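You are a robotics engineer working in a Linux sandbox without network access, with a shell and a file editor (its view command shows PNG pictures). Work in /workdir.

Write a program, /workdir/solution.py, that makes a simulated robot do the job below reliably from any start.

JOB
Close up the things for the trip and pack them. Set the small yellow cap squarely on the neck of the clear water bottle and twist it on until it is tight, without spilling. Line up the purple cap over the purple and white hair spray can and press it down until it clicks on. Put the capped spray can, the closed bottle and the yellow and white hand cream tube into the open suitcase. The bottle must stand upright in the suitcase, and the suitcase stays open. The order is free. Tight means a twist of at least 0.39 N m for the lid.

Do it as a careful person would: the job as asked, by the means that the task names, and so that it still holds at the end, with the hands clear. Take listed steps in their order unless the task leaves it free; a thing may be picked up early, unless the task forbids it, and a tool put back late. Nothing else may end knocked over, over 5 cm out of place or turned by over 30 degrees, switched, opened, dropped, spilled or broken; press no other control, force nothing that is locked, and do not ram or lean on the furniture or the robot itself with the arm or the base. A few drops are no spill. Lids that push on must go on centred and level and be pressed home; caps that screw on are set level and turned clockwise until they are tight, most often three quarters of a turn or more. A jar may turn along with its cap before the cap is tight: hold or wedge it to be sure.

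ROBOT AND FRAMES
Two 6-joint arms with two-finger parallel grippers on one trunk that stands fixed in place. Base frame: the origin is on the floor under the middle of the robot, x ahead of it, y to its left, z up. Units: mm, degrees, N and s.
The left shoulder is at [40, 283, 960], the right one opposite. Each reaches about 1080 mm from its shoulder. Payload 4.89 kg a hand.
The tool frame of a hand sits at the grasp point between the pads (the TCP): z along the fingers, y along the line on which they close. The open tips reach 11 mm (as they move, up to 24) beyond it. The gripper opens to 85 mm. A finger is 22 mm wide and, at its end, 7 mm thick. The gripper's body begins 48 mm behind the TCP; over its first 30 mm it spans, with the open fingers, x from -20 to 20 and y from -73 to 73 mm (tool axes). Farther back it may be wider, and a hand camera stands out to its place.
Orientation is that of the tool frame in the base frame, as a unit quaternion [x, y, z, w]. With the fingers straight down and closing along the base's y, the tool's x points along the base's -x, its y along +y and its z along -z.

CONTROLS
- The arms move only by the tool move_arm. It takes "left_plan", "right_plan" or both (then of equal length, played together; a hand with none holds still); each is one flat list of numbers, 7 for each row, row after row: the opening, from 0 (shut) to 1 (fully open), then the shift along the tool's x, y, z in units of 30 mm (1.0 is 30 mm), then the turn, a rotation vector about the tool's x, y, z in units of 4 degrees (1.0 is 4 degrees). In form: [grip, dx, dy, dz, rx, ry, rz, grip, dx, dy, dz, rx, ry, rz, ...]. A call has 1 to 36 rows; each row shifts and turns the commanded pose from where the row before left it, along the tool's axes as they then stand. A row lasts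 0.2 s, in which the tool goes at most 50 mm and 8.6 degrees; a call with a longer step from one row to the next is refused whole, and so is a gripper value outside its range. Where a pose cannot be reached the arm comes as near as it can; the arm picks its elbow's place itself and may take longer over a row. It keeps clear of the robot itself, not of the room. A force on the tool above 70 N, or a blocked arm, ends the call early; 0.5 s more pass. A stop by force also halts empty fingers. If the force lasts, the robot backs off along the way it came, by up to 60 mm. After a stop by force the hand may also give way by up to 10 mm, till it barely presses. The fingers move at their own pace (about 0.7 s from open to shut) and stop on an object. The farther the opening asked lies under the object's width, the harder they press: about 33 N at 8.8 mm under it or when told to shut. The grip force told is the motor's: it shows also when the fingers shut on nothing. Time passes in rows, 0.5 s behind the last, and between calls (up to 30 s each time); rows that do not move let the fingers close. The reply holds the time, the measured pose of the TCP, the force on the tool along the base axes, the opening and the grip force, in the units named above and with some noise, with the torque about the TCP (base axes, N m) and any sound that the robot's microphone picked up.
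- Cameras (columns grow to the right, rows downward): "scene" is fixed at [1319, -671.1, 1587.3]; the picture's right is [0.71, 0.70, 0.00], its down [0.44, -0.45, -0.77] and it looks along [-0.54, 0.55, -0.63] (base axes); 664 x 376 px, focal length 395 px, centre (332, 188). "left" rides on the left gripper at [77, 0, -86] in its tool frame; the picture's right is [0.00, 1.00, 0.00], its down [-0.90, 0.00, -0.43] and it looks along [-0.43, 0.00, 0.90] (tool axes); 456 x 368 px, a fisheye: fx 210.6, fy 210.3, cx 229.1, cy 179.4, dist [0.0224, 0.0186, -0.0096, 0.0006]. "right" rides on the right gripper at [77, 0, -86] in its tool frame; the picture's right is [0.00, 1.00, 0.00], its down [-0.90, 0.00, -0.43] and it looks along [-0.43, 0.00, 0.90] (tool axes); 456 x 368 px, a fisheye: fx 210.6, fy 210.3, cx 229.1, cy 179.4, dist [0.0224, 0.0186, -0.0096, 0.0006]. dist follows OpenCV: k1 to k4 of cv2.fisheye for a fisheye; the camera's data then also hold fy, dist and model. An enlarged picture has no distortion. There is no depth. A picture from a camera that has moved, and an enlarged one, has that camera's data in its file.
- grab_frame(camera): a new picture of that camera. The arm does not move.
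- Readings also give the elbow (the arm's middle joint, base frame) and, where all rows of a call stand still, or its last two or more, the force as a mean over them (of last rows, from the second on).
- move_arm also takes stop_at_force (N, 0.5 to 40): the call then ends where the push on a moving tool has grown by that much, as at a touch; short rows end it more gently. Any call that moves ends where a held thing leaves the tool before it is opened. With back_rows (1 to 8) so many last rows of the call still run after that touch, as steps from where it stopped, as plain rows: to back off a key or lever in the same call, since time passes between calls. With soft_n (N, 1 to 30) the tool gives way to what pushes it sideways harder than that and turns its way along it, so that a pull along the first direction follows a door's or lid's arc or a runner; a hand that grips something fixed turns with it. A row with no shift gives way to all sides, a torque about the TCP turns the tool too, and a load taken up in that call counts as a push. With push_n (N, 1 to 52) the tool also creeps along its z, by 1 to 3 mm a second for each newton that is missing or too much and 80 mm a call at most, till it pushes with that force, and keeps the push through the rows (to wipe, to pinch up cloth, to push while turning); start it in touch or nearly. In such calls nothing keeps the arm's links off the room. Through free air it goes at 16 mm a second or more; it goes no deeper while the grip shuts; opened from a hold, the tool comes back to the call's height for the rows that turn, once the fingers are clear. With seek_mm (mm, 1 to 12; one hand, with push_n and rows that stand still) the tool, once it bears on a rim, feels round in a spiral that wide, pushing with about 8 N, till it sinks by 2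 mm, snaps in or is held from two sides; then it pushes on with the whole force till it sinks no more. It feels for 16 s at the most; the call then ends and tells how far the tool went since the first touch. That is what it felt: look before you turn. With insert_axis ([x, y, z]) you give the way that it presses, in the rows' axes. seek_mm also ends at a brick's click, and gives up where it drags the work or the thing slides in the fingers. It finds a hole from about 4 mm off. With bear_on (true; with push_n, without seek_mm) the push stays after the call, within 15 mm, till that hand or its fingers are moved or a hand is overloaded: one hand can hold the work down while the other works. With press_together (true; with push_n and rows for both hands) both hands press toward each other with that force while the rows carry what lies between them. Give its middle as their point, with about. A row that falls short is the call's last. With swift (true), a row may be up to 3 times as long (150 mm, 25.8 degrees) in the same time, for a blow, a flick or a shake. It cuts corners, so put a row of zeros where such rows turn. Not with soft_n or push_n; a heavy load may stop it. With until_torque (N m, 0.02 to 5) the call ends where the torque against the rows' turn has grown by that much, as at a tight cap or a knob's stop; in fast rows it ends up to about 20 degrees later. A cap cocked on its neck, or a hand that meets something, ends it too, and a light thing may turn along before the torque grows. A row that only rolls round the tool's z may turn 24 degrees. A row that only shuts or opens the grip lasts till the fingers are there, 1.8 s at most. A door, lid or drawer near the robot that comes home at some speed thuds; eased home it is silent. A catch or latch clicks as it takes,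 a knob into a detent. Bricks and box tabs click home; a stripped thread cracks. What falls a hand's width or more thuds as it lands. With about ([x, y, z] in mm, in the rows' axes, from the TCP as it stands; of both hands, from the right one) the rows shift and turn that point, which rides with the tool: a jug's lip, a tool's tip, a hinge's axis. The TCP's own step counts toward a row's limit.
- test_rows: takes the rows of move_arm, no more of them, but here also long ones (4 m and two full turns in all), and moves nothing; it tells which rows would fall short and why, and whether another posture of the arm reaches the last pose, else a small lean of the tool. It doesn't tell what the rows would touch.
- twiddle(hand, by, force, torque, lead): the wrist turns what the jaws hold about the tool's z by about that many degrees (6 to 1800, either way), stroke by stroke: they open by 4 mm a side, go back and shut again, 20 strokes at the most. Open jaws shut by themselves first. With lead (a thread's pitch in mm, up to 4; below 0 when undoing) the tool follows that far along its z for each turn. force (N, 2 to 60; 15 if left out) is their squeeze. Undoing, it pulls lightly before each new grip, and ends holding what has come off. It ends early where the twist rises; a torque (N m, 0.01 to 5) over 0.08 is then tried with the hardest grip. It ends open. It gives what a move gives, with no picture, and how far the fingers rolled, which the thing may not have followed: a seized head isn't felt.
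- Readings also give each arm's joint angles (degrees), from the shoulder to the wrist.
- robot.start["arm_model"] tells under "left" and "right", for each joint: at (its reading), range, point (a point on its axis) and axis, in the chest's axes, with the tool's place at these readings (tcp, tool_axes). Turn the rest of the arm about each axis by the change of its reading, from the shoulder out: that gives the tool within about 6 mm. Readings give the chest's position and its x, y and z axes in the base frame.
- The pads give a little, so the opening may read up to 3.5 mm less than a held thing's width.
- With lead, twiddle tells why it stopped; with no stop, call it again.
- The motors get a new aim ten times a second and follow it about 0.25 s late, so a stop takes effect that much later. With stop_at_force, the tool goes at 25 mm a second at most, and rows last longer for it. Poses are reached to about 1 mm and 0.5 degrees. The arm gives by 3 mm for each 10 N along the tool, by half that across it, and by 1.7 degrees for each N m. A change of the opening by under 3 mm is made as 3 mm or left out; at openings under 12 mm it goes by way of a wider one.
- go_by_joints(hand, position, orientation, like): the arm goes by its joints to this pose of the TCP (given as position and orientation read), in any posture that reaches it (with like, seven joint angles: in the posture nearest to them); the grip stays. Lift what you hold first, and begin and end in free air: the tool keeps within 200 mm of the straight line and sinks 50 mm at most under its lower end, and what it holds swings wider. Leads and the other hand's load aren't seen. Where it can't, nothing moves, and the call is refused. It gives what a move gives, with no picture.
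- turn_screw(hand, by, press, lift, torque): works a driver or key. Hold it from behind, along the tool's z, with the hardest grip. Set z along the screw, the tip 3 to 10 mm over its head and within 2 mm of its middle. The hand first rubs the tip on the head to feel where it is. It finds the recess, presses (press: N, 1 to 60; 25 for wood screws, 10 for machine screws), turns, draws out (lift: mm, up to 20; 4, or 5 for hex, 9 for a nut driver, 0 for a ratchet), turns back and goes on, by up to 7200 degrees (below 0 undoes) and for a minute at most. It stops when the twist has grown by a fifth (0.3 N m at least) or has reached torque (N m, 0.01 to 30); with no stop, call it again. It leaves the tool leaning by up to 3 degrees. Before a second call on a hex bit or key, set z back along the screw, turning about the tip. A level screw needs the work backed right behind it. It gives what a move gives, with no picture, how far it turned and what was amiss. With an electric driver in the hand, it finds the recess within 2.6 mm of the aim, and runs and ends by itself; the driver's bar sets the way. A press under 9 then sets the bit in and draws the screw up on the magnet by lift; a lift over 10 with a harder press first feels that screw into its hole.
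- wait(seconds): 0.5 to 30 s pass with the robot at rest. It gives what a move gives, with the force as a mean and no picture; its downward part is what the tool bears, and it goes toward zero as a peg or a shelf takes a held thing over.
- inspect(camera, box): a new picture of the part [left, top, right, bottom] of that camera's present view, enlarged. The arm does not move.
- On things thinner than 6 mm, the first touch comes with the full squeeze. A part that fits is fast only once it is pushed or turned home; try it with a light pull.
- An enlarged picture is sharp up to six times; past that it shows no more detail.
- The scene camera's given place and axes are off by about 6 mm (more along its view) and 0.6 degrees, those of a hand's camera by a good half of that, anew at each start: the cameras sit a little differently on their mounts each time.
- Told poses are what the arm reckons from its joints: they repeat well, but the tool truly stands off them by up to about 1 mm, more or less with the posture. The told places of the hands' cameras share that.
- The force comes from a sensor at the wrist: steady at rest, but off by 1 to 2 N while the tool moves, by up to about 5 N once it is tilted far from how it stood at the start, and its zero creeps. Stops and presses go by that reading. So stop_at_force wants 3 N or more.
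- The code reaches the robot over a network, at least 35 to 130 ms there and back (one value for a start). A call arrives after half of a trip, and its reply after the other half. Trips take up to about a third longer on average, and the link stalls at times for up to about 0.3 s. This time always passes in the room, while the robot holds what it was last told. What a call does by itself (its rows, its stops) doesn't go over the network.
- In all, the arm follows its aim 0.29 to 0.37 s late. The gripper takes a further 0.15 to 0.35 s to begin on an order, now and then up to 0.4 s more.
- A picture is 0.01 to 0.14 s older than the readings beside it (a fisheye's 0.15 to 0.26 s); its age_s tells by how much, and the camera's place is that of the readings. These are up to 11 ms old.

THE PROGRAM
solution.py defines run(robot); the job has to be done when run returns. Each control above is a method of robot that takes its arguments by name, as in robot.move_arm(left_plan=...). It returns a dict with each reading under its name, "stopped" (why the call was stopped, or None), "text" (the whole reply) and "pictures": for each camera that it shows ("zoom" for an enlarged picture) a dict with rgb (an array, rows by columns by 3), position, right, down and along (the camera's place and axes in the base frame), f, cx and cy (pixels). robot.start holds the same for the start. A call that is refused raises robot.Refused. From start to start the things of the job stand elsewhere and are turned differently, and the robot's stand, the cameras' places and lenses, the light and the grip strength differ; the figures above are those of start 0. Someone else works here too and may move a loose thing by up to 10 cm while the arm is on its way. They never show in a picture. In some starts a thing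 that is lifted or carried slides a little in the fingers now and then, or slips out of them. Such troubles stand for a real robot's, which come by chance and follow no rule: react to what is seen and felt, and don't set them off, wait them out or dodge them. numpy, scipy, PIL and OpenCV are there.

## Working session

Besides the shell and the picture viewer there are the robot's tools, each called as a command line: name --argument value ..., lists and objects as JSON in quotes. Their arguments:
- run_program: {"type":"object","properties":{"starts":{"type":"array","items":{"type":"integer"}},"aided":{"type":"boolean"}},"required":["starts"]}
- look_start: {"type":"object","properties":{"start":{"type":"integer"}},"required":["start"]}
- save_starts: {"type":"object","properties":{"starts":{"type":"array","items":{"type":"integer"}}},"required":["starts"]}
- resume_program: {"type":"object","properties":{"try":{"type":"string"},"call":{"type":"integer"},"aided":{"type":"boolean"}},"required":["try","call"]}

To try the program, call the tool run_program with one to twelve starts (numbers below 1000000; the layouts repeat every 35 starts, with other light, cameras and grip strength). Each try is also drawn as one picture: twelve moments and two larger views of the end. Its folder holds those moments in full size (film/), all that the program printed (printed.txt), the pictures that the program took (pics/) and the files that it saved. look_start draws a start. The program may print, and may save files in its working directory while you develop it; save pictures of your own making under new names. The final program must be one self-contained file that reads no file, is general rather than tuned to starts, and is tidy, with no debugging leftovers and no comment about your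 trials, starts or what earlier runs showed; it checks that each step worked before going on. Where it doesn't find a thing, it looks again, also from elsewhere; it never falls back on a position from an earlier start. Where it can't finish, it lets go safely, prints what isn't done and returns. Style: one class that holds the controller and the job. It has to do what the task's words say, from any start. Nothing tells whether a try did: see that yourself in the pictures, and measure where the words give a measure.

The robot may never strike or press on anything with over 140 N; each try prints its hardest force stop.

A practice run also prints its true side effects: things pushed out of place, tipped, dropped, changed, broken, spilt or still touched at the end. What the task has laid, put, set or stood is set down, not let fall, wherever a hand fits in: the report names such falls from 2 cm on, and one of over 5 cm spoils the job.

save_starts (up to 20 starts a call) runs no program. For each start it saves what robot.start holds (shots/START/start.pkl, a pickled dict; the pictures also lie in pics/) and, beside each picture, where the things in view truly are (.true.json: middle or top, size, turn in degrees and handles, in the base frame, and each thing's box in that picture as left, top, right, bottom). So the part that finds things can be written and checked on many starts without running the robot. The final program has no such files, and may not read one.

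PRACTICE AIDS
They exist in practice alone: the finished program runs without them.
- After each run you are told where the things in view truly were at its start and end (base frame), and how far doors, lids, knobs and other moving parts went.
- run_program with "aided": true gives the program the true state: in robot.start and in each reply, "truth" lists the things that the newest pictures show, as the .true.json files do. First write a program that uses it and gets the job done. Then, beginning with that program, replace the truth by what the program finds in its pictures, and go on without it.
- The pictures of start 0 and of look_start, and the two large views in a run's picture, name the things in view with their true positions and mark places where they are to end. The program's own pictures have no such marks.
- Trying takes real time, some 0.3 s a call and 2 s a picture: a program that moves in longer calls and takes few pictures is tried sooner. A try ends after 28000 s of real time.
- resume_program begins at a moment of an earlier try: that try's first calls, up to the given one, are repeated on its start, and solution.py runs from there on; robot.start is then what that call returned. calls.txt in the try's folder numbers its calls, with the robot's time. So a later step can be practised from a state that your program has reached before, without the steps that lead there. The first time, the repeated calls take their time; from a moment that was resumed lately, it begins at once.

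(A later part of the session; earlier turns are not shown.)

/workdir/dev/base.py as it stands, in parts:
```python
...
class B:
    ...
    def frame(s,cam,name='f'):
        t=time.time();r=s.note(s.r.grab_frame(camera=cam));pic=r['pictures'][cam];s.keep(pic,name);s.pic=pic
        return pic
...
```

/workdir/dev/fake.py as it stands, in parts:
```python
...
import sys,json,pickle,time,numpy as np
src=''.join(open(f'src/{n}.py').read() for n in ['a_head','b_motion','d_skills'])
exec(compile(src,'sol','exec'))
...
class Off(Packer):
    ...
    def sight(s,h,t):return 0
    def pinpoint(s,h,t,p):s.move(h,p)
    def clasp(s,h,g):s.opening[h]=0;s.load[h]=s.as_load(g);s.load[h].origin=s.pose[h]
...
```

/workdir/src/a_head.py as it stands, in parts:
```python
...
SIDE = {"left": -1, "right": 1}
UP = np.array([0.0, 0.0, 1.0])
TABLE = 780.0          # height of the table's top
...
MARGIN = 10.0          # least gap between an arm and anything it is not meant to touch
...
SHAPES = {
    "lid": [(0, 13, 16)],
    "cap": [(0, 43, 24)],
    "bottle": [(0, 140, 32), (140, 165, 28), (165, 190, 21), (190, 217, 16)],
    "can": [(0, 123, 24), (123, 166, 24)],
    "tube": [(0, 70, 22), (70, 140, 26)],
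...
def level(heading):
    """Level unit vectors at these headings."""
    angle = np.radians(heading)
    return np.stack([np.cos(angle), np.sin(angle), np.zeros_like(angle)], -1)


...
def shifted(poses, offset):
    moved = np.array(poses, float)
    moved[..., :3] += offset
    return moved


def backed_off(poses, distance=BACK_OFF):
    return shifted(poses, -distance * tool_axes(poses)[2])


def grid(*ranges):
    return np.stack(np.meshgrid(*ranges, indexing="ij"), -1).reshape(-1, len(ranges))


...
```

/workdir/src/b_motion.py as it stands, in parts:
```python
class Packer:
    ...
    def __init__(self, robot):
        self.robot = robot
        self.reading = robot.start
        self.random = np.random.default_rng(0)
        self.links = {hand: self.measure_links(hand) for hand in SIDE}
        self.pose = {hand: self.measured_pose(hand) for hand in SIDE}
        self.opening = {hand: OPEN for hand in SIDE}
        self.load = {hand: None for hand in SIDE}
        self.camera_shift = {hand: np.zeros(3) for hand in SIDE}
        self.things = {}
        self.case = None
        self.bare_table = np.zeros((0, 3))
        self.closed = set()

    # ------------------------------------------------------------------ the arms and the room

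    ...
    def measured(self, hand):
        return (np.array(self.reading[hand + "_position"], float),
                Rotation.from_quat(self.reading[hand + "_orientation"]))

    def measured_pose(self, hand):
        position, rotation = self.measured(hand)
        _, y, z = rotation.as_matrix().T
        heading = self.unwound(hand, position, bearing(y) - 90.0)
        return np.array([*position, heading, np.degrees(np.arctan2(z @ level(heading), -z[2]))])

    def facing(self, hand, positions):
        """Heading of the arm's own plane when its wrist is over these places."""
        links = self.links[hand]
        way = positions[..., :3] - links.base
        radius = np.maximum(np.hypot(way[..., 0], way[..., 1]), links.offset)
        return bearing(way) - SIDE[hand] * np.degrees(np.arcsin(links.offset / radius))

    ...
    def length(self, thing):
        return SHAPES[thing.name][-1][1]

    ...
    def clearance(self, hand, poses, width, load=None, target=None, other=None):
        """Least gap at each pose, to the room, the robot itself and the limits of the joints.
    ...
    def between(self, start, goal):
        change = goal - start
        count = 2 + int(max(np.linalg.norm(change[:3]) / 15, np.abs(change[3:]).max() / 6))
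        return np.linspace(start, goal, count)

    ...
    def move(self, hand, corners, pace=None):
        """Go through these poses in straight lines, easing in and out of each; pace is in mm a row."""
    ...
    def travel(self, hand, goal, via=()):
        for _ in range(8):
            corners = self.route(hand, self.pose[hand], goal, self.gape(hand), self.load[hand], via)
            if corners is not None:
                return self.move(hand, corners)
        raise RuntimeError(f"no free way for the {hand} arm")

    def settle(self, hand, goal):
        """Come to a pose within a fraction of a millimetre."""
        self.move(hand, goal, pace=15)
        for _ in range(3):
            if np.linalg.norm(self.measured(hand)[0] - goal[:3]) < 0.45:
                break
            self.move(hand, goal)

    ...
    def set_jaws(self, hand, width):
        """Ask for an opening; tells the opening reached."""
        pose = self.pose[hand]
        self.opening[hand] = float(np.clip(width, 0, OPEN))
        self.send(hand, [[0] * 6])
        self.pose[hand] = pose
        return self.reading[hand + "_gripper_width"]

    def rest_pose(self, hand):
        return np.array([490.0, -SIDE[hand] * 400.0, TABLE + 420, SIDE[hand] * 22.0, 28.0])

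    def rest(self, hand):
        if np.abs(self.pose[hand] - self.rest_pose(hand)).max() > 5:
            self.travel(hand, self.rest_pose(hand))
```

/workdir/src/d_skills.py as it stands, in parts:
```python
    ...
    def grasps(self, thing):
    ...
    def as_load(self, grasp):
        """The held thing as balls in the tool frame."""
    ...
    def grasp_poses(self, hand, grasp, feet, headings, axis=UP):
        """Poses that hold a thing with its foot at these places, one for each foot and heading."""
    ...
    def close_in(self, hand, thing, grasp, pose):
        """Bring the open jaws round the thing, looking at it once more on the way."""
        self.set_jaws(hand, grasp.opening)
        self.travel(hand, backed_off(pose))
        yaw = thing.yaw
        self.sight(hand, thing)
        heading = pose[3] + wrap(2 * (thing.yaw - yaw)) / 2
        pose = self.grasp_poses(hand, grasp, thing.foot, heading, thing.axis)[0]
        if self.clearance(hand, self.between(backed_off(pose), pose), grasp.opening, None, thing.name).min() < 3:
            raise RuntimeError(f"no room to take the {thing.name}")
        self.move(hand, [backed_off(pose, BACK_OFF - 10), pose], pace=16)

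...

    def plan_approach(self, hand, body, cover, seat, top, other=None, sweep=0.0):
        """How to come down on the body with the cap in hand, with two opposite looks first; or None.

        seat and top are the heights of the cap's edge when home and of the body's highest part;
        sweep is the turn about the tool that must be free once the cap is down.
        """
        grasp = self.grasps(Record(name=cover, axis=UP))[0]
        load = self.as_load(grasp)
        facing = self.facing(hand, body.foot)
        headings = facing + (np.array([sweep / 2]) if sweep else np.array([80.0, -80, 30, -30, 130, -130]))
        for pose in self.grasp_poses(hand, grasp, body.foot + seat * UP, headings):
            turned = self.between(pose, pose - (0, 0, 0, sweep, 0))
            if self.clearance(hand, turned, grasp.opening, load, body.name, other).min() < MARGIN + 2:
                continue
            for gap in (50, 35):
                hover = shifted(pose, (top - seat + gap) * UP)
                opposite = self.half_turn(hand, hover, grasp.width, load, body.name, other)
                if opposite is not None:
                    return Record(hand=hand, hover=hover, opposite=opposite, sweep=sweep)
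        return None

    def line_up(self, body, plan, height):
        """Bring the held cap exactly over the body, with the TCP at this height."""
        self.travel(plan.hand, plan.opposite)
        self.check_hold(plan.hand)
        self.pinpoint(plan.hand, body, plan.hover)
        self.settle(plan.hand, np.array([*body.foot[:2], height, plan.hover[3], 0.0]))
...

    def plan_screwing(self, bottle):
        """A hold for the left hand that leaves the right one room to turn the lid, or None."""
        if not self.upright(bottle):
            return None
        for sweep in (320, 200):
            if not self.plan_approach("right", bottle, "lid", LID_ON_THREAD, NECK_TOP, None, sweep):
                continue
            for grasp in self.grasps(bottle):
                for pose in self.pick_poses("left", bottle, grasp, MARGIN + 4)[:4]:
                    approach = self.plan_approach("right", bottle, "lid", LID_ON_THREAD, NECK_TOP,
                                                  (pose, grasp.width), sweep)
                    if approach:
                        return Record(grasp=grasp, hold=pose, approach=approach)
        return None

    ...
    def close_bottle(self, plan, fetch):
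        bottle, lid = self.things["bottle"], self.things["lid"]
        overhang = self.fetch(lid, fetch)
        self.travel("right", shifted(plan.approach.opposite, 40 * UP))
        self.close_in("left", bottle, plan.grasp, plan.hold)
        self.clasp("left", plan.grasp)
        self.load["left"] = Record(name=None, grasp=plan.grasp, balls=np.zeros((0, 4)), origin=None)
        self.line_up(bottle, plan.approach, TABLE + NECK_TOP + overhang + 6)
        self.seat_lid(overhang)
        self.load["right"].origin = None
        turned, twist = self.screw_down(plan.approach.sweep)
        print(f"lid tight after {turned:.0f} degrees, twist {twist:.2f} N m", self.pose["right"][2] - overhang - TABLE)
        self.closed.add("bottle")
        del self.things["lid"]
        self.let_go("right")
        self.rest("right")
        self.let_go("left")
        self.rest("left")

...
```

View /workdir/view/m.png

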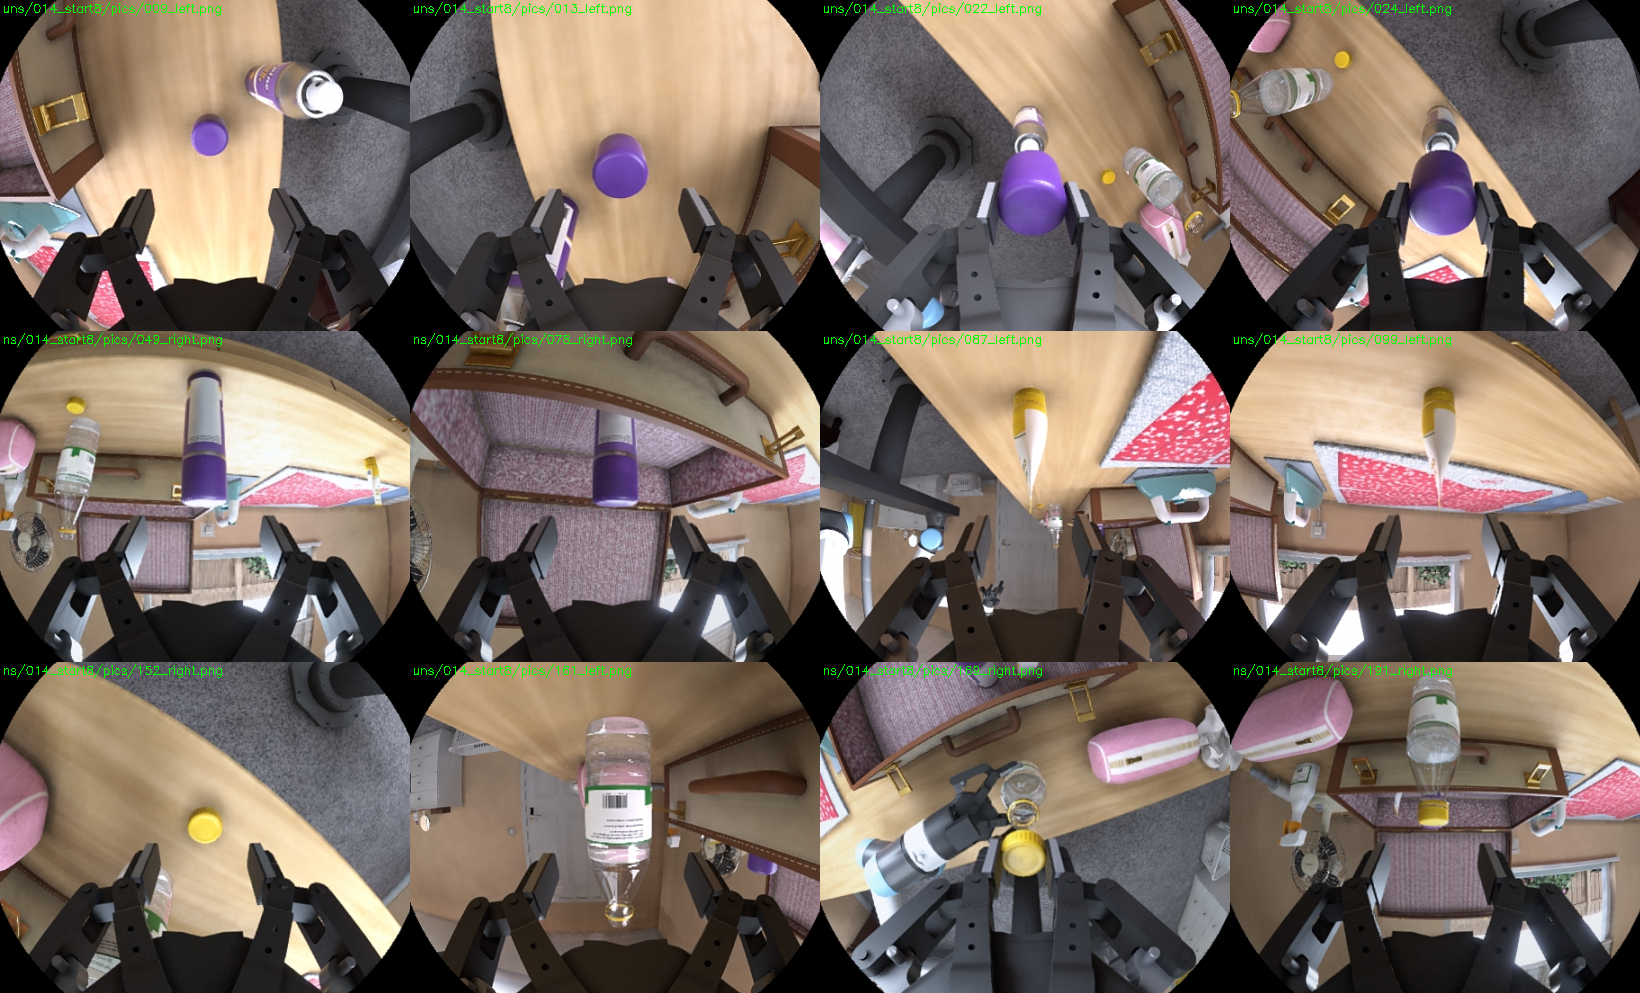

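```bash
cd /workdir && cat > src/c_vision.py <<'E'

    # ------------------------------------------------------------------ taking pictures

    def measure_camera(self, hand):
        """The hand camera's lens, with its place and axes in the tool frame."""
        picture = self.robot.start["pictures"][hand]
        position, rotation = self.measured(hand)
        axes = np.array([picture[name] for name in ("right", "down", "along")])
        return Record(lens=picture, position=rotation.inv().apply(picture["position"] - position),
                      axes=rotation.inv().apply(axes))

    def project(self, view, points):
        """Pixel places (column, row) of points in a view."""
        x, y, z = np.moveaxis((points - view.position) @ view.axes.T, -1, 0)
        lens = view.lens
        if lens.get("model") == "fisheye":
            aside = np.hypot(x, y) + 1e-9
            angle = np.arctan2(aside, z)
            scale = angle * np.polyval([*lens["dist"][::-1], 1.0], angle ** 2) / aside
        else:
            scale = 1.0 / np.maximum(z, 1.0)
        return np.stack([lens["cx"] + lens["f"] * x * scale, lens["cy"] + lens.get("fy", lens["f"]) * y * scale], -1)

    def snap(self, hand, points=None):
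        """A picture from this hand: the whole, or enlarged round the given points."""
        if points is None:
            return self.robot.grab_frame(camera=hand)["pictures"][hand]
        camera = self.cameras[hand]
        position, rotation = self.measured(hand)
        pixels = self.project(camera, rotation.inv().apply(points - position))
        size = np.array(camera.lens["rgb"].shape[1::-1])
        low = np.clip(pixels.min(0), (30, 0), size - (70, 40))
        high = np.clip(pixels.max(0), low + 40, size - (30, 0))
        return self.robot.inspect(camera=hand, box=[int(edge) for edge in (*low, *high)])["pictures"]["zoom"]

    def surroundings(self, thing, spare, low=0.0):
        """Points that enclose the thing from this height up, with so much to spare."""
        radius = max(radius for _, _, radius in SHAPES[thing.name]) + spare
        ends = thing.foot + np.outer([low, self.length(thing)], thing.axis)
        return (ends[:, None] + radius * np.r_[np.eye(3), -np.eye(3)]).reshape(-1, 3)

    def lookout(self, hand):
        return np.array([590.0, -SIDE[hand] * 170.0, TABLE + 550, 0.0, 22.0])

    def look_round(self, hand):
        """The whole picture, and the near part of the table in two enlarged ones."""
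        return [self.snap(hand)] + [self.snap(hand, grid((570, 950), span, (TABLE, TABLE + 130)))
                                    for span in ((-480, 60), (0, 520))]
E
python3 - <<'E'
import re
p='/workdir/src/b_motion.py';s=open(p).read()
s=s.replace("""        self.pose = {hand: self.measured_pose(hand) for hand in SIDE}
""","""        self.cameras = {hand: self.measure_camera(hand) for hand in SIDE}
        self.pose = {hand: self.measured_pose(hand) for hand in SIDE}
""")
s=s.replace("""        self.closed = set()
""","""        self.closed = set()
        self.berths = {}
""")
open(p,'w').write(s)
p='/workdir/src/d_skills.py';s=open(p).read()
old=s[s.index("    def plan_approach("):s.index("    def plan_screwing(")]
new='''    def plan_approach(self, hand, body, cover, seat, top, other=None, sweep=0.0):
        """How to come down on the body with the cap in hand, after a look past the cap; or None.

        seat and top are the heights of the cap's edge when home and of the body's highest part;
        sweep is the turn about the tool that must be free once the cap is down.
        """
        grasp = self.grasps(Record(name=cover, axis=UP))[0]
        load = self.as_load(grasp)
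        turns = [sweep / 2] if sweep else [0, 30, -30, 60, -60, 90, -90, 130, -130]
        for pose in self.grasp_poses(hand, grasp, body.foot + seat * UP, self.facing(hand, body.foot) + turns):
            look = shifted(pose, (top - seat + 45) * UP + 28 * level(pose[3]))
            poses = np.r_[self.between(pose, pose - (0, 0, 0, sweep, 0)), self.between(pose, look)]
            if self.clearance(hand, poses, grasp.opening, load, body.name, other).min() >= MARGIN + 2:
                return Record(hand=hand, look=look, sweep=sweep)
        return None

    def line_up(self, body, plan, height):
        """Bring the held cap exactly over the body, with the TCP at this height."""
        self.travel(plan.hand, plan.look)
        self.check_hold(plan.hand)
        self.sight_top(plan.hand, body)
        self.move(plan.hand, [*body.foot[:2], height + 15, *plan.look[3:]], pace=15)
        self.settle(plan.hand, np.array([*body.foot[:2], height, *plan.look[3:]]))
        self.check_hold(plan.hand)

'''
s=s.replace(old,new)
s=s.replace("self.facing(hand, body.foot) + turns)","self.facing(hand, body.foot) + np.array(turns))")
s=s.replace('self.travel("right", shifted(plan.approach.opposite, 40 * UP))','self.travel("right", shifted(plan.approach.look, 40 * UP))')
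s=s.replace('''        self.set_jaws(hand, grasp.opening)
        self.travel(hand, backed_off(pose))
        yaw = thing.yaw
''','''        self.set_jaws(hand, grasp.opening)
        yaw, near = thing.yaw, backed_off(pose)
        high = shifted(near, max(TABLE + self.length(thing) + 130 - near[2], 60) * UP)
        if self.clearance(hand, self.between(high, near), grasp.opening).min() >= MARGIN:
            self.travel(hand, high)
            self.sight(hand, thing)
        self.travel(hand, near)
''')
open(p,'w').write(s)
E
cat > dev/log.py <<'E'


# ======================= development logging
import pickle, time, builtins, copy
LOG=open('log.txt','w')
def print(*a):
    builtins.print(*a);builtins.print(*a,file=LOG,flush=True)
def log(*a):
    builtins.print(*a,file=LOG,flush=True)
class Spy:
    def __init__(s,robot):
        s.robot=robot;s.start=robot.start;s.Refused=robot.Refused;s.truth={};s.n=0;s.last=robot.start;s.note(robot.start)
    def note(s,r):
        s.fresh=set()
        for t in r.get('truth',[]) or []:
            k={'water bottle':'bottle','hair spray can':'can','hand cream tube':'tube'}.get(t['name'],t['name'])
            if k=='lid' and max(t['size'])>40:k='cap'
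            if k=='weekend case' and 'top' not in t:continue
            old=s.truth.get(k)
            if old and 'centre' in t and 'centre' in old and (np.abs(np.subtract(old['centre'],t['centre'])).max()>2 or abs(old.get('tilt',0)-t.get('tilt',0))>2):
                log('      TRUTH',k,t['centre'],'yaw',t.get('yaw'),'tilt',t.get('tilt'))
            s.truth[k]=t;s.fresh.add(k)
    def __getattr__(s,name):
        f=getattr(s.robot,name)
        def call(**k):
            r=f(**k);s.n+=1
            if 'time' in r:s.last=r
            if name=='move_arm':
                h='left' if 'left_plan' in k else 'right'
                ex=[l[:150] for l in r['text'].split('\n') if not l.startswith(('time','left_','right_','chest','right joints','left joints','head pan'))]
                ex=['touch' if 'as much as was asked' in l else l.replace('; the commanded pose is now the measured one','') for l in ex]
                o={a:b for a,b in k.items() if 'plan' not in a}
                log(f"    #{s.n} {r['time']} {h[0]} n={len(k[h+'_plan'])//7} {o or ''} p={r[h+'_position']} F={r[h+'_contact_force']} Tz={r[h+'_ft_torque'][2]} w={r[h+'_gripper_width']} g={r[h+'_grip_force']} q7={r[h+'_joint angles'][6]} {ex or ''}")
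            else: log(f"    #{s.n} {name} {k}")
            s.note(r)
            return r
        return call
E
cat > dev/aided.py <<'E'
DATA=[]
class Aided(Packer):
    tag='';subject=None;round=0
    def snap(s,h,points=None):
        p=dict(super().snap(h,points));q=dict(p);q['rgb']=cv2.imencode('.png',p['rgb'])[1]
        DATA.append(dict(tag=s.tag,round=s.round,name=s.subject,hand=h,pic=q,truth=copy.deepcopy(s.robot.truth),fresh=set(s.robot.fresh),tool=(s.reading[h+'_position'],s.reading[h+'_orientation']),
            width=s.reading[h+'_gripper_width'],closed=set(s.closed),load=s.load[h] and s.load[h].name,n=s.robot.n))
        return p
    def true_thing(s,n):
        t=s.robot.truth[n]
        if t['tilt']>10: print('TILTED',t);raise SystemExit
        return Record(name=n,foot=np.array([*t['centre'][:2],t['foot_top_z'][0]]),axis=UP,yaw=t['yaw'])
    def review(s):
        s.tag='review';s.round+=1;s.subject=None
        for h in SIDE:s.look_round(h)
        for n in list(s.things):
            if n in('bottle','can','tube','lid','cap') and n in s.robot.truth:s.things[n]=s.true_thing(n)
    def survey(s):
        s.tag='survey'
        for h in SIDE:
            s.move(h,[s.rest_pose(h)]);s.look_round(h)
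        for h in SIDE:
            s.move(h,[s.lookout(h)]);s.look_round(h);s.move(h,[s.rest_pose(h)])
        s.robot.grab_frame(camera='scene')
        if ONLY_SURVEY: raise SystemExit
        T=s.robot.truth
        c=np.array(T['weekend case']['top'][:2]);s.case=Record(centre=np.array([*c,780.]),yaw=T['weekend case']['yaw'])
        s.things={n:s.true_thing(n) for n in('bottle','can','tube','lid','cap') if n in T}
        o={(1038,-189):(1050,-200),(1035,-261):(1050,-250),(1024,-178):(1000,-200),(995,-280):(1050,-250)}.get(tuple(int(v) for v in c),c)+np.zeros(2)
        th=lambda n,xy,axis=UP,z=780:Record(name=n,foot=np.array([*xy[:2],z],float),axis=np.array(axis,float),yaw=0)
        s.things.setdefault('lid',th('lid',o+(-360,-30)));s.things.setdefault('cap',th('cap',o+(-340,230)))
        s.things['wash bag']=th('wash bag',o+(-300,-392),(0,1,0),828);s.things['iron']=th('iron',o+(-125,330),(1,0,0),825)
        g=grid(np.arange(o[0]-390,o[0]-100,35),np.arange(o[1]-200,o[1]+700,35),[780.]);s.bare_table=g[(g[:,0]<o[0]-230)|(g[:,1]<o[1]+420)]
    def sight(s,h,t,tag='sight',spare=22,low=0):
        s.tag=tag;s.subject=t.name;s.snap(h,s.surroundings(t,spare,low))
        if t.name not in s.robot.fresh: s.robot.grab_frame(camera=h)
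        if t.name not in s.robot.fresh:
            print('not fresh',t.name);return 0
        n=s.true_thing(t.name);d=np.linalg.norm(n.foot-t.foot);t.foot=n.foot;t.yaw=n.yaw
        if d>20: raise RuntimeError(f'{t.name} moved {d}')
        return d
    def sight_top(s,h,t):
        s.sight(h,t,'top',8,{'bottle':195,'can':135}[t.name])
    def pinpoint(s,h,t,p):
        s.sight(h,t,'pin1');s.move(h,p);s.sight(h,t,'pin2')
    def check_hold(s,h):
        s.tag='hold';s.subject=s.load[h].name;pos,rot=s.measured(h)
        s.snap(h,pos+rot.apply(grid((-35,35),(-35,35),(0,50))) if s.subject in('lid','cap') else None);super().check_hold(h)
    def run(s):
        super().run()
        s.tag='final';s.round+=1
        for h in SIDE:
            s.travel(h,s.lookout(h));s.snap(h);s.snap(h,s.case.centre+grid((-170,170),(-250,250),(0,200)));s.rest(h)
def run(robot):
    try: Aided(Spy(robot)).run()
    except SystemExit: pass
    finally: pickle.dump(DATA,open('data.pkl','wb'))
ONLY_SURVEY=False
E
cat > dev/build.sh <<'E'
cd /workdir
case $1 in
aided) cat src/a_head.py src/b_motion.py src/c_vision.py src/d_skills.py dev/log.py dev/aided.py > solution.py;;
log) cat src/a_head.py src/b_motion.py src/c_vision.py src/d_skills.py dev/log.py dev/logrun.py > solution.py;;
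final) cat src/a_head.py src/b_motion.py src/c_vision.py src/d_skills.py > solution.py;;
esac
python3 -m py_compile solution.py
E
sed -i "s/\['a_head','b_motion','d_skills'\]/['a_head','b_motion','c_vision','d_skills']/; s/    def pinpoint(s,h,t,p):s.move(h,p)/    def pinpoint(s,h,t,p):s.move(h,p)\n    def sight_top(s,h,t):pass/" dev/fake.py
bash dev/build.sh aided; timeout 300 python3 dev/fake.py 14 15 16 | cut -c1-300
```

```text
14 cpu3 sim167 tube:l116/40 h-37>-0@937,-46 | CAPl | can:r108/55 h12>72@993,-208 | bottle:l92/62 h-24>-24@761,-153 | SCREW320 | bottle:r208/50 h12>0@1043,-349
15 cpu3 sim151 tube:r116/50 h44>36@1021,-101 | CAPl | can:r108/55 h0>60@996,-257 | SCREW320 | bottle:r208/50 h12>0@1044,-399
16 cpu2 sim148 tube:r116/50 h-16>36@1021,-101 | CAPl | can:r108/55 h36>60@996,-257 | SCREW320 | bottle:r208/50 h12>0@1044,-399
```

run_program --starts '[14,15,16,17,18,19,20,21,22,23,24,25]' --aided true

```text
start 14: the program ran to its end; ended at 275 s after 195 calls; force stops 0; side effects: none; picture: runs/015_start14/film.png
truly, at the start (base frame, mm): water bottle middle [773.0, -136.0, 886.0], turned 59.0 degrees; hair spray can middle [842.0, 148.0, 857.0], turned -35.0 degrees; weekend case top [1050.0, -200.0, 786.0], turned 0.0 degrees; hand cream tube middle [734.0, 447.0, 850.0], turned -37.0 degrees
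truly, at the end (base frame, mm): water bottle middle [1052.0, -346.0, 892.0], turned 50.0 degrees; hair spray can middle [995.0, -199.0, 863.0], turned 25.0 degrees; weekend case top [1050.0, -200.0, 786.0], turned 0.0 degrees; hand cream tube middle [945.0, -47.0, 856.0], turned 0.0 degrees
truly, parts that move: hair spray button slides from 0 (shut) to 3 (open) mm: -0 at the start, -0 to -0 on the way, -0 at the end; left hasp turns from 0 (shut) to 100 (open) degrees: 100 at the start, 100 to 100 on the way, 100 at the end; iron heat dial turns from 0 (shut) to 270 (open) degrees: 0 at the start, 0 to 0 on the way, 0 at the end; right hasp turns from 0 (shut) to 100 (open) degrees: 100 at the start, 100 to 100 on the way, 100 at the end; case lid turns from 0 (shut) to 102 (open) degrees: 102 at the start, 102 to 102 on the way, 102 at the end; right table drawer slides from 0 (shut) to 340 (open) mm: -0 at the start, -0 to -0 on the way, -0 at the end; water mister trigger turns from 0 (shut) to 20 (open) degrees: -0 at the start, -0 to -0 on the way, -0 at the end; desk fan vanes turns from 0 (shut) to 180 (open) degrees: 0 at the start, 0 to 0 on the way, 0 at the end
next: pack the tube
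next: press the cap on the can
cap rests at 121.39999999999998
next: pack the can
next: move the bottle to a better place
next: screw the lid on the bottle
lid rests at 6.2999999999999545
lid tight after 253 degrees, twist 0.58 N m 203.69999999999993
next: pack the bottle

start 15: the program ran to its end; ended at 246 s after 172 calls; force stops 0; side effects: none; picture: runs/015_start15/film.png
truly, at the start (base frame, mm): water bottle middle [651.0, -158.0, 886.0], turned -88.0 degrees; hair spray can middle [821.0, 131.0, 857.0], turned 118.0 degrees; weekend case top [1000.0, -250.0, 786.0], turned 0.0 degrees; hand cream tube middle [706.0, 282.0, 850.0], turned 44.0 degrees; hair spray button middle [821.0, 131.0, 931.0], slid to -0.0 (shut 0.0, open 3.0); lid middle [660.0, -20.0, 801.0], turned 0.0 degrees; lid middle [640.0, -280.0, 786.0], turned 0.0 degrees
truly, at the end (base frame, mm): water bottle middle [1052.0, -401.0, 892.0], turned -100.0 degrees; hair spray can middle [999.0, -249.0, 863.0], turned 178.0 degrees; weekend case top [1000.0, -250.0, 786.0], turned 0.0 degrees; hand cream tube middle [1029.0, -95.0, 856.0], turned 37.0 degrees; wash bag middle [700.0, -530.0, 822.0]; right hasp middle [794.0, -410.0, 873.0], turned to 100.0 degrees (shut 0.0, open 100.0)
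truly, parts that move: hair spray button slides from 0 (shut) to 3 (open) mm: -0 at the start, -0 to -0 on the way, -0 at the end; right hasp turns from 0 (shut) to 100 (open) degrees: 100 at the start, 100 to 100 on the way, 100 at the end; left hasp turns from 0 (shut) to 100 (open) degrees: 100 at the start, 100 to 100 on the way, 100 at the end; iron heat dial turns from 0 (shut) to 270 (open) degrees: 0 at the start, 0 to 0 on the way, 0 at the end; case lid turns from 0 (shut) to 102 (open) degrees: 102 at the start, 102 to 102 on the way, 102 at the end; right table drawer slides from 0 (shut) to 340 (open) mm: -0 at the start, -0 to -0 on the way, -0 at the end; water mister trigger turns from 0 (shut) to 20 (open) degrees: -0 at the start, -0 to -0 on the way, -0 at the end; desk fan vanes turns from 0 (shut) to 180 (open) degrees: 0 at the start, 0 to 0 on the way, 0 at the end
next: pack the tube
next: press the cap on the can
cap rests at 123.5
next: pack the can
next: screw the lid on the bottle
lid rests at 6.399999999999977
lid tight after 253 degrees, twist 0.56 N m 203.70000000000005
next: pack the bottle

start 16: the program ran to its end; ended at 254 s after 169 calls; force stops 0; side effects: none; picture: runs/015_start16/film.png
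truly, at the start (base frame, mm): water bottle middle [706.0, -143.0, 886.0], turned 47.0 degrees; hair spray can middle [591.0, 79.0, 857.0], turned 42.0 degrees; weekend case top [1000.0, -250.0, 786.0], turned 0.0 degrees; hand cream tube middle [654.0, 325.0, 850.0], turned -30.0 degrees; hair spray button middle [591.0, 79.0, 931.0], slid to -0.0 (shut 0.0, open 3.0); lid middle [640.0, -280.0, 786.0], turned 0.0 degrees; right hasp middle [794.0, -410.0, 873.0], turned to 100.0 degrees (shut 0.0, open 100.0)
truly, at the end (base frame, mm): water bottle middle [1050.0, -402.0, 892.0], turned 34.0 degrees; hair spray can middle [998.0, -253.0, 863.0], turned 68.0 degrees; weekend case top [1000.0, -250.0, 786.0], turned 0.0 degrees; hand cream tube middle [1027.0, -95.0, 856.0], turned 28.0 degrees; wash bag middle [700.0, -530.0, 822.0]; right hasp middle [794.0, -410.0, 873.0], turned to 100.0 degrees (shut 0.0, open 100.0)
truly, parts that move: hair spray button slides from 0 (shut) to 3 (open) mm: -0 at the start, -0 to -0 on the way, -0 at the end; right hasp turns from 0 (shut) to 100 (open) degrees: 100 at the start, 100 to 100 on the way, 100 at the end; left hasp turns from 0 (shut) to 100 (open) degrees: 100 at the start, 100 to 100 on the way, 100 at the end; iron heat dial turns from 0 (shut) to 270 (open) degrees: 0 at the start, 0 to 0 on the way, 0 at the end; case lid turns from 0 (shut) to 102 (open) degrees: 102 at the start, 102 to 102 on the way, 102 at the end; right table drawer slides from 0 (shut) to 340 (open) mm: -0 at the start, -0 to -0 on the way, -0 at the end; desk fan vanes turns from 0 (shut) to 180 (open) degrees: 0 at the start, 0 to 0 on the way, 0 at the end; desk fan speed dial turns from 0 (shut) to 120 (open) degrees: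 0 at the start, 0 to 0 on the way, 0 at the end
next: pack the tube
next: press the cap on the can
cap rests at 119.10000000000002
next: pack the can
next: screw the lid on the bottle
lid rests at 6.5
lid tight after 254 degrees, twist 0.55 N m 203.89999999999998
next: pack the bottle

start 17: the program ran to its end; ended at 281 s after 191 calls; force stops 0; side effects: none; picture: runs/015_start17/film.png
truly, at the start (base frame, mm): water bottle middle [635.0, -54.0, 886.0], turned 8.0 degrees; hair spray can middle [652.0, 154.0, 857.0], turned -86.0 degrees; weekend case top [1035.0, -261.0, 786.0], turned -4.0 degrees; hand cream tube middle [640.0, 299.0, 850.0], turned -19.0 degrees; hair spray button middle [652.0, 154.0, 931.0], slid to -0.0 (shut 0.0, open 3.0)
truly, at the end (base frame, mm): water bottle middle [1050.0, -413.0, 892.0], turned -16.0 degrees; hair spray can middle [1031.0, -302.0, 863.0], turned -75.0 degrees; weekend case top [1035.0, -261.0, 786.0], turned -4.0 degrees; hand cream tube middle [1040.0, -220.0, 856.0], turned 41.0 degrees
truly, parts that move: hair spray button slides from 0 (shut) to 3 (open) mm: -0 at the start, -0 to -0 on the way, -0 at the end; left hasp turns from 0 (shut) to 100 (open) degrees: 100 at the start, 100 to 100 on the way, 100 at the end; middle table drawer slides from 0 (shut) to 340 (open) mm: 0 at the start, 0 to 0 on the way, 0 at the end; case lid turns from 0 (shut) to 102 (open) degrees: 102 at the start, 102 to 102 on the way, 102 at the end; right hasp turns from 0 (shut) to 100 (open) degrees: 100 at the start, 100 to 100 on the way, 100 at the end; right table drawer slides from 0 (shut) to 340 (open) mm: -0 at the start, -0 to -0 on the way, -0 at the end; iron heat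 dial turns from 0 (shut) to 270 (open) degrees: 0 at the start, 0 to 0 on the way, 0 at the end; desk fan vanes turns from 0 (shut) to 180 (open) degrees: 0 at the start, 0 to 0 on the way, 0 at the end
next: pack the tube
next: move the cap to a better place
next: press the cap on the can
cap rests at 123.5
next: pack the can
next: screw the lid on the bottle
lid rests at 0.09999999999990905
lid tight after 254 degrees, twist 0.56 N m 203.89999999999998
next: pack the bottle

start 18: the program ran to its end; ended at 252 s after 170 calls; force stops 0; side effects: none; picture: runs/015_start18/film.png
truly, at the start (base frame, mm): water bottle middle [703.0, -317.0, 886.0], turned 156.0 degrees; hair spray can middle [758.0, 353.0, 857.0], turned -80.0 degrees; weekend case top [1024.0, -178.0, 786.0], turned 2.0 degrees; hand cream tube middle [815.0, 158.0, 850.0], turned 29.0 degrees; hair spray button middle [758.0, 353.0, 931.0], slid to -0.0 (shut 0.0, open 3.0)
truly, at the end (base frame, mm): water bottle middle [1005.0, -327.0, 892.0], turned 156.0 degrees; hair spray can middle [1024.0, -179.0, 863.0], turned -56.0 degrees; weekend case top [1024.0, -178.0, 786.0], turned 2.0 degrees; hand cream tube middle [968.0, -101.0, 856.0], turned 72.0 degrees
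truly, parts that move: hair spray button slides from 0 (shut) to 3 (open) mm: -0 at the start, -0 to -0 on the way, -0 at the end; left hasp turns from 0 (shut) to 100 (open) degrees: 100 at the start, 100 to 100 on the way, 100 at the end; iron heat dial turns from 0 (shut) to 270 (open) degrees: 0 at the start, 0 to 0 on the way, 0 at the end; right hasp turns from 0 (shut) to 100 (open) degrees: 100 at the start, 100 to 100 on the way, 100 at the end; case lid turns from 0 (shut) to 102 (open) degrees: 102 at the start, 102 to 102 on the way, 102 at the end; right table drawer slides from 0 (shut) to 340 (open) mm: -0 at the start, -0 to -0 on the way, -0 at the end; middle table drawer slides from 0 (shut) to 340 (open) mm: 0 at the start, 0 to 0 on the way, 0 at the end; water mister trigger turns from 0 (shut) to 20 (open) degrees: -0 at the start, -0 to -0 on the way, -0 at the end
next: pack the tube
next: press the cap on the can
cap rests at 123.5
next: pack the can
next: screw the lid on the bottle
lid rests at 0.10000000000002274
lid tight after 253 degrees, twist 0.57 N m 203.70000000000005
next: pack the bottle

start 19: the program ran to its end; ended at 270 s after 189 calls; force stops 0; side effects: none; picture: runs/015_start19/film.png
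truly, at the start (base frame, mm): water bottle middle [688.0, -235.0, 886.0], turned -105.0 degrees; hair spray can middle [907.0, 101.0, 857.0], turned 27.0 degrees; weekend case top [1050.0, -300.0, 786.0], turned 0.0 degrees; hand cream tube middle [644.0, 17.0, 850.0], turned -88.0 degrees; lid middle [690.0, -330.0, 786.0], turned 0.0 degrees; right hasp middle [844.0, -460.0, 873.0], turned to 100.0 degrees (shut 0.0, open 100.0); left hasp middle [844.0, -140.0, 873.0], turned to 100.0 degrees (shut 0.0, open 100.0); lid middle [710.0, -70.0, 801.0], turned 0.0 degrees; wash bag middle [750.0, -580.0, 822.0]
truly, at the end (base frame, mm): water bottle middle [978.0, -449.0, 892.0], turned -117.0 degrees; hair spray can middle [972.0, -300.0, 863.0], turned 39.0 degrees; weekend case top [1050.0, -300.0, 786.0], turned 0.0 degrees; hand cream tube middle [1078.0, -224.0, 856.0], turned -149.0 degrees
truly, parts that move: right hasp turns from 0 (shut) to 100 (open) degrees: 100 at the start, 100 to 100 on the way, 100 at the end; left hasp turns from 0 (shut) to 100 (open) degrees: 100 at the start, 100 to 100 on the way, 100 at the end; hair spray button slides from 0 (shut) to 3 (open) mm: -0 at the start, -0 to -0 on the way, -0 at the end; case lid turns from 0 (shut) to 102 (open) degrees: 102 at the start, 102 to 102 on the way, 102 at the end; iron heat dial turns from 0 (shut) to 270 (open) degrees: 0 at the start, 0 to 0 on the way, 0 at the end; right table drawer slides from 0 (shut) to 340 (open) mm: -0 at the start, -0 to -0 on the way, -0 at the end; water mister trigger turns from 0 (shut) to 20 (open) degrees: -0 at the start, -0 to -0 on the way, -0 at the end; desk fan vanes turns from 0 (shut) to 180 (open) degrees: 0 at the start, 0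 to 0 on the way, 0 at the end
next: pack the tube
next: screw the lid on the bottle
lid rests at -0.10000000000002274
lid tight after 254 degrees, twist 0.59 N m 203.69999999999993
next: pack the bottle
next: move the can to a better place
next: press the cap on the can
cap rests at 123.5
next: pack the can

start 20: the program ran to its end; ended at 277 s after 192 calls; force stops 0; side effects: none; picture: runs/015_start20/film.png
truly, at the start (base frame, mm): water bottle middle [728.0, -391.0, 886.0], turned -20.0 degrees; hair spray can middle [766.0, -1.0, 857.0], turned 39.0 degrees; weekend case top [1000.0, -300.0, 786.0], turned 0.0 degrees; hand cream tube middle [709.0, 295.0, 850.0], turned 47.0 degrees; right hasp middle [794.0, -460.0, 873.0], turned to 100.0 degrees (shut 0.0, open 100.0); hair spray button middle [766.0, -1.0, 931.0], slid to -0.0 (shut 0.0, open 3.0); wash bag middle [700.0, -580.0, 822.0]; lid middle [640.0, -330.0, 786.0], turned 0.0 degrees
truly, at the end (base frame, mm): water bottle middle [924.0, -450.0, 892.0], turned -45.0 degrees; hair spray can middle [972.0, -302.0, 863.0], turned 87.0 degrees; weekend case top [1000.0, -300.0, 786.0], turned 0.0 degrees; hand cream tube middle [973.0, -145.0, 856.0], turned 72.0 degrees; right hasp middle [794.0, -460.0, 873.0], turned to 100.0 degrees (shut 0.0, open 100.0)
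truly, parts that move: right hasp turns from 0 (shut) to 100 (open) degrees: 100 at the start, 100 to 100 on the way, 100 at the end; hair spray button slides from 0 (shut) to 3 (open) mm: -0 at the start, -0 to -0 on the way, -0 at the end; left hasp turns from 0 (shut) to 100 (open) degrees: 100 at the start, 100 to 100 on the way, 100 at the end; iron heat dial turns from 0 (shut) to 270 (open) degrees: 0 at the start, 0 to 0 on the way, 0 at the end; case lid turns from 0 (shut) to 102 (open) degrees: 102 at the start, 102 to 102 on the way, 102 at the end; right table drawer slides from 0 (shut) to 340 (open) mm: -0 at the start, -0 to -0 on the way, -0 at the end; water mister trigger turns from 0 (shut) to 20 (open) degrees: -0 at the start, -0 to -0 on the way, -0 at the end; desk fan vanes turns from 0 (shut) to 180 (open) degrees: 0 at the start, 0 to 0 on the way, 0 at the end
next: pack the tube
next: press the cap on the can
cap rests at 123.69999999999993
next: pack the can
next: move the bottle to a better place
next: screw the lid on the bottle
lid rests at 0.0
lid tight after 253 degrees, twist 0.56 N m 203.5
next: pack the bottle

start 21: the program ran to its end; ended at 272 s after 193 calls; force stops 0; side effects: none; picture: runs/015_start21/film.png
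truly, at the start (base frame, mm): water bottle middle [646.0, -200.0, 886.0], turned -30.0 degrees; hair spray can middle [709.0, 277.0, 857.0], turned -60.0 degrees; weekend case top [1000.0, -250.0, 786.0], turned 0.0 degrees; hand cream tube middle [655.0, 414.0, 850.0], turned -110.0 degrees; hair spray button middle [709.0, 277.0, 931.0], slid to -0.0 (shut 0.0, open 3.0); lid middle [660.0, -20.0, 801.0], turned 0.0 degrees
truly, at the end (base frame, mm): water bottle middle [1051.0, -399.0, 892.0], turned -42.0 degrees; hair spray can middle [1002.0, -248.0, 863.0], turned -36.0 degrees; weekend case top [1000.0, -250.0, 786.0], turned 0.0 degrees; hand cream tube middle [1027.0, -97.0, 856.0], turned -136.0 degrees; wash bag middle [700.0, -530.0, 822.0]; right hasp middle [794.0, -410.0, 873.0], turned to 100.0 degrees (shut 0.0, open 100.0)
truly, parts that move: hair spray button slides from 0 (shut) to 3 (open) mm: -0 at the start, -0 to -0 on the way, -0 at the end; right hasp turns from 0 (shut) to 100 (open) degrees: 100 at the start, 100 to 100 on the way, 100 at the end; left hasp turns from 0 (shut) to 100 (open) degrees: 100 at the start, 100 to 100 on the way, 100 at the end; iron heat dial turns from 0 (shut) to 270 (open) degrees: 0 at the start, 0 to 0 on the way, 0 at the end; case lid turns from 0 (shut) to 102 (open) degrees: 102 at the start, 102 to 102 on the way, 102 at the end; right table drawer slides from 0 (shut) to 340 (open) mm: -0 at the start, -0 to -0 on the way, -0 at the end; middle table drawer slides from 0 (shut) to 340 (open) mm: 0 at the start, 0 to 0 on the way, 0 at the end; water mister trigger turns from 0 (shut) to 20 (open) degrees: -0 at the start, -0 to -0 on the way, -0 at the end
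next: pack the tube
next: press the cap on the can
cap rests at 123.79999999999995
next: pack the can
next: move the lid to a better place
next: screw the lid on the bottle
lid rests at 0.1999999999999318
lid tight after 252 degrees, twist 0.54 N m 203.5999999999999
next: pack the bottle

start 22: the program ran to its end; ended at 254 s after 170 calls; force stops 0; side effects: none; picture: runs/015_start22/film.png
truly, at the start (base frame, mm): water bottle middle [624.0, -173.0, 886.0], turned -128.0 degrees; hair spray can middle [786.0, 77.0, 857.0], turned -46.0 degrees; weekend case top [1000.0, -250.0, 786.0], turned 0.0 degrees; hand cream tube middle [640.0, 183.0, 850.0], turned -137.0 degrees; hair spray button middle [786.0, 77.0, 931.0], slid to -0.0 (shut 0.0, open 3.0); right hasp middle [794.0, -410.0, 873.0], turned to 100.0 degrees (shut 0.0, open 100.0); lid middle [660.0, -20.0, 801.0], turned 0.0 degrees; lid middle [640.0, -280.0, 786.0], turned 0.0 degrees; wash bag middle [700.0, -530.0, 822.0]; left hasp middle [794.0, -90.0, 873.0], turned to 100.0 degrees (shut 0.0, open 100.0)
truly, at the end (base frame, mm): water bottle middle [1049.0, -400.0, 892.0], turned -142.0 degrees; hair spray can middle [1000.0, -250.0, 863.0], turned 26.0 degrees; weekend case top [1000.0, -250.0, 786.0], turned 0.0 degrees; hand cream tube middle [1026.0, -98.0, 856.0], turned -145.0 degrees; wash bag middle [700.0, -530.0, 822.0]; right hasp middle [794.0, -410.0, 873.0], turned to 100.0 degrees (shut 0.0, open 100.0)
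truly, parts that move: hair spray button slides from 0 (shut) to 3 (open) mm: -0 at the start, -0 to -0 on the way, -0 at the end; right hasp turns from 0 (shut) to 100 (open) degrees: 100 at the start, 100 to 100 on the way, 100 at the end; left hasp turns from 0 (shut) to 100 (open) degrees: 100 at the start, 100 to 100 on the way, 100 at the end; iron heat dial turns from 0 (shut) to 270 (open) degrees: 0 at the start, 0 to 0 on the way, 0 at the end; case lid turns from 0 (shut) to 102 (open) degrees: 102 at the start, 102 to 102 on the way, 102 at the end; right table drawer slides from 0 (shut) to 340 (open) mm: -0 at the start, -0 to -0 on the way, -0 at the end; water mister trigger turns from 0 (shut) to 20 (open) degrees: -0 at the start, -0 to -0 on the way, -0 at the end; desk fan vanes turns from 0 (shut) to 180 (open) degrees: 0 at the start, 0 to 0 on the way, 0 at the end
next: pack the tube
next: press the cap on the can
cap rests at 123.70000000000005
next: pack the can
next: screw the lid on the bottle
lid rests at 0.0
lid tight after 253 degrees, twist 0.58 N m 203.5
next: pack the bottle

start 23: the program ran to its end; ended at 256 s after 171 calls; force stops 0; side effects: none; picture: runs/015_start23/film.png
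truly, at the start (base frame, mm): water bottle middle [583.0, -137.0, 886.0], turned -117.0 degrees; hair spray can middle [697.0, 226.0, 857.0], turned -42.0 degrees; weekend case top [1000.0, -200.0, 786.0], turned 0.0 degrees; hand cream tube middle [798.0, 200.0, 850.0], turned 154.0 degrees; hair spray button middle [697.0, 226.0, 931.0], slid to -0.0 (shut 0.0, open 3.0); lid middle [640.0, -230.0, 786.0], turned 0.0 degrees; left hasp middle [794.0, -40.0, 873.0], turned to 100.0 degrees (shut 0.0, open 100.0); lid middle [660.0, 30.0, 801.0], turned 0.0 degrees; right hasp middle [794.0, -360.0, 873.0], turned to 100.0 degrees (shut 0.0, open 100.0)
truly, at the end (base frame, mm): water bottle middle [1052.0, -348.0, 892.0], turned -131.0 degrees; hair spray can middle [996.0, -206.0, 863.0], turned -2.0 degrees; weekend case top [1000.0, -200.0, 786.0], turned 0.0 degrees; hand cream tube middle [947.0, -45.0, 856.0], turned -114.0 degrees; wash bag middle [700.0, -480.0, 822.0]; right hasp middle [794.0, -360.0, 873.0], turned to 100.0 degrees (shut 0.0, open 100.0)
truly, parts that move: hair spray button slides from 0 (shut) to 3 (open) mm: -0 at the start, -0 to -0 on the way, -0 at the end; left hasp turns from 0 (shut) to 100 (open) degrees: 100 at the start, 100 to 100 on the way, 100 at the end; right hasp turns from 0 (shut) to 100 (open) degrees: 100 at the start, 100 to 100 on the way, 100 at the end; right table drawer slides from 0 (shut) to 340 (open) mm: -0 at the start, -0 to -0 on the way, -0 at the end; iron heat dial turns from 0 (shut) to 270 (open) degrees: 0 at the start, 0 to 0 on the way, 0 at the end; middle table drawer slides from 0 (shut) to 340 (open) mm: 0 at the start, 0 to 0 on the way, 0 at the end; case lid turns from 0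 (shut) to 102 (open) degrees: 102 at the start, 102 to 102 on the way, 102 at the end; water mister trigger turns from 0 (shut) to 20 (open) degrees: -0 at the start, -0 to -0 on the way, -0 at the end
next: press the cap on the can
cap rests at 123.20000000000005
next: pack the can
next: pack the tube
next: screw the lid on the bottle
lid rests at 6.199999999999932
lid tight after 253 degrees, twist 0.57 N m 203.89999999999998
next: pack the bottle

start 24: the program ran to its end; ended at 238 s after 206 calls; force stops 0; side effects: none; picture: runs/015_start24/film.png
truly, at the start (base frame, mm): water bottle middle [696.0, -170.0, 886.0], turned 167.0 degrees; hair spray can middle [858.0, 64.0, 857.0], turned -108.0 degrees; weekend case top [1050.0, -250.0, 786.0], turned 0.0 degrees; hand cream tube middle [775.0, 333.0, 850.0], turned -30.0 degrees; right hasp middle [844.0, -410.0, 873.0], turned to 100.0 degrees (shut 0.0, open 100.0); lid middle [690.0, -280.0, 786.0], turned 0.0 degrees; wash bag middle [750.0, -530.0, 822.0]; left hasp middle [844.0, -90.0, 873.0], turned to 100.0 degrees (shut 0.0, open 100.0)
truly, at the end (base frame, mm): water bottle middle [1049.0, -400.0, 892.0], turned 155.0 degrees; hair spray can middle [856.0, 66.0, 857.0], turned -108.0 degrees; weekend case top [1050.0, -250.0, 786.0], turned 0.0 degrees; hand cream tube middle [970.0, -94.0, 856.0], turned -24.0 degrees
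truly, parts that move: right hasp turns from 0 (shut) to 100 (open) degrees: 100 at the start, 100 to 100 on the way, 100 at the end; left hasp turns from 0 (shut) to 100 (open) degrees: 100 at the start, 100 to 100 on the way, 100 at the end; hair spray button slides from 0 (shut) to 3 (open) mm: -0 at the start, -0 to -0 on the way, -0 at the end; iron heat dial turns from 0 (shut) to 270 (open) degrees: 0 at the start, 0 to 0 on the way, 0 at the end; case lid turns from 0 (shut) to 102 (open) degrees: 102 at the start, 102 to 102 on the way, 102 at the end; right table drawer slides from 0 (shut) to 340 (open) mm: -0 at the start, -0 to -0 on the way, -0 at the end; water mister trigger turns from 0 (shut) to 20 (open) degrees: -0 at the start, -0 to -0 on the way, -0 at the end; desk fan vanes turns from 0 (shut) to 180 (open) degrees: 0 at the start, 0 to 0 on the way, 0 at the end
next: pack the tube
next: press the cap on the can
cap rests at 123.60000000000002
could not press the cap on the can: the left arm fell short
trouble in clearing the left hand: the left arm fell short
next: screw the lid on the bottle
lid rests at -0.10000000000002274
lid tight after 253 degrees, twist 0.60 N m 203.29999999999995
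next: pack the bottle
could not plan the next step: found no way to go on
could not plan the next step: found no way to go on
could not plan the next step: found no way to go on
could not plan the next step: found no way to go on
could not plan the next step: found no way to go on
could not plan the next step: found no way to go on
could not plan the next step: found no way to go on
could not plan the next step: found no way to go on
could not plan the next step: found no way to go on
could not plan the next step: found no way to go on
not done: press the cap on the can
not done: press the cap on the can

start 25: the program ran to its end; ended at 274 s after 193 calls; force stops 0; side effects: none; picture: runs/015_start25/film.png
truly, at the start (base frame, mm): water bottle middle [812.0, -243.0, 886.0], turned 25.0 degrees; hair spray can middle [712.0, 316.0, 857.0], turned -162.0 degrees; weekend case top [1100.0, -200.0, 786.0], turned 0.0 degrees; hand cream tube middle [907.0, 204.0, 850.0], turned 32.0 degrees; hair spray button middle [712.0, 316.0, 931.0], slid to -0.0 (shut 0.0, open 3.0); lid middle [740.0, -230.0, 786.0], turned 0.0 degrees
truly, at the end (base frame, mm): water bottle middle [1026.0, -163.0, 892.0], turned 36.0 degrees; hair spray can middle [1021.0, -353.0, 863.0], turned 150.0 degrees; weekend case top [1100.0, -200.0, 786.0], turned 0.0 degrees; hand cream tube middle [1017.0, -277.0, 856.0], turned 11.0 degrees
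truly, parts that move: hair spray button slides from 0 (shut) to 3 (open) mm: -0 at the start, -0 to -0 on the way, -0 at the end; left hasp turns from 0 (shut) to 100 (open) degrees: 100 at the start, 100 to 100 on the way, 100 at the end; iron heat dial turns from 0 (shut) to 270 (open) degrees: 0 at the start, 0 to 0 on the way, 0 at the end; right hasp turns from 0 (shut) to 100 (open) degrees: 100 at the start, 100 to 100 on the way, 100 at the end; right table drawer slides from 0 (shut) to 340 (open) mm: -0 at the start, -0 to -0 on the way, -0 at the end; case lid turns from 0 (shut) to 102 (open) degrees: 102 at the start, 102 to 102 on the way, 102 at the end; middle table drawer slides from 0 (shut) to 340 (open) mm: 0 at the start, 0 to 0 on the way, 0 at the end; desk fan vanes turns from 0 (shut) to 180 (open) degrees: 0 at the start, 0 to 0 on the way, 0 at the end
next: pack the tube
next: press the cap on the can
cap rests at 123.79999999999995
next: pack the can
next: move the lid to a better place
next: screw the lid on the bottle
lid rests at 0.10000000000002274
lid tight after 253 degrees, twist 0.54 N m 203.80000000000007
next: pack the bottle
```

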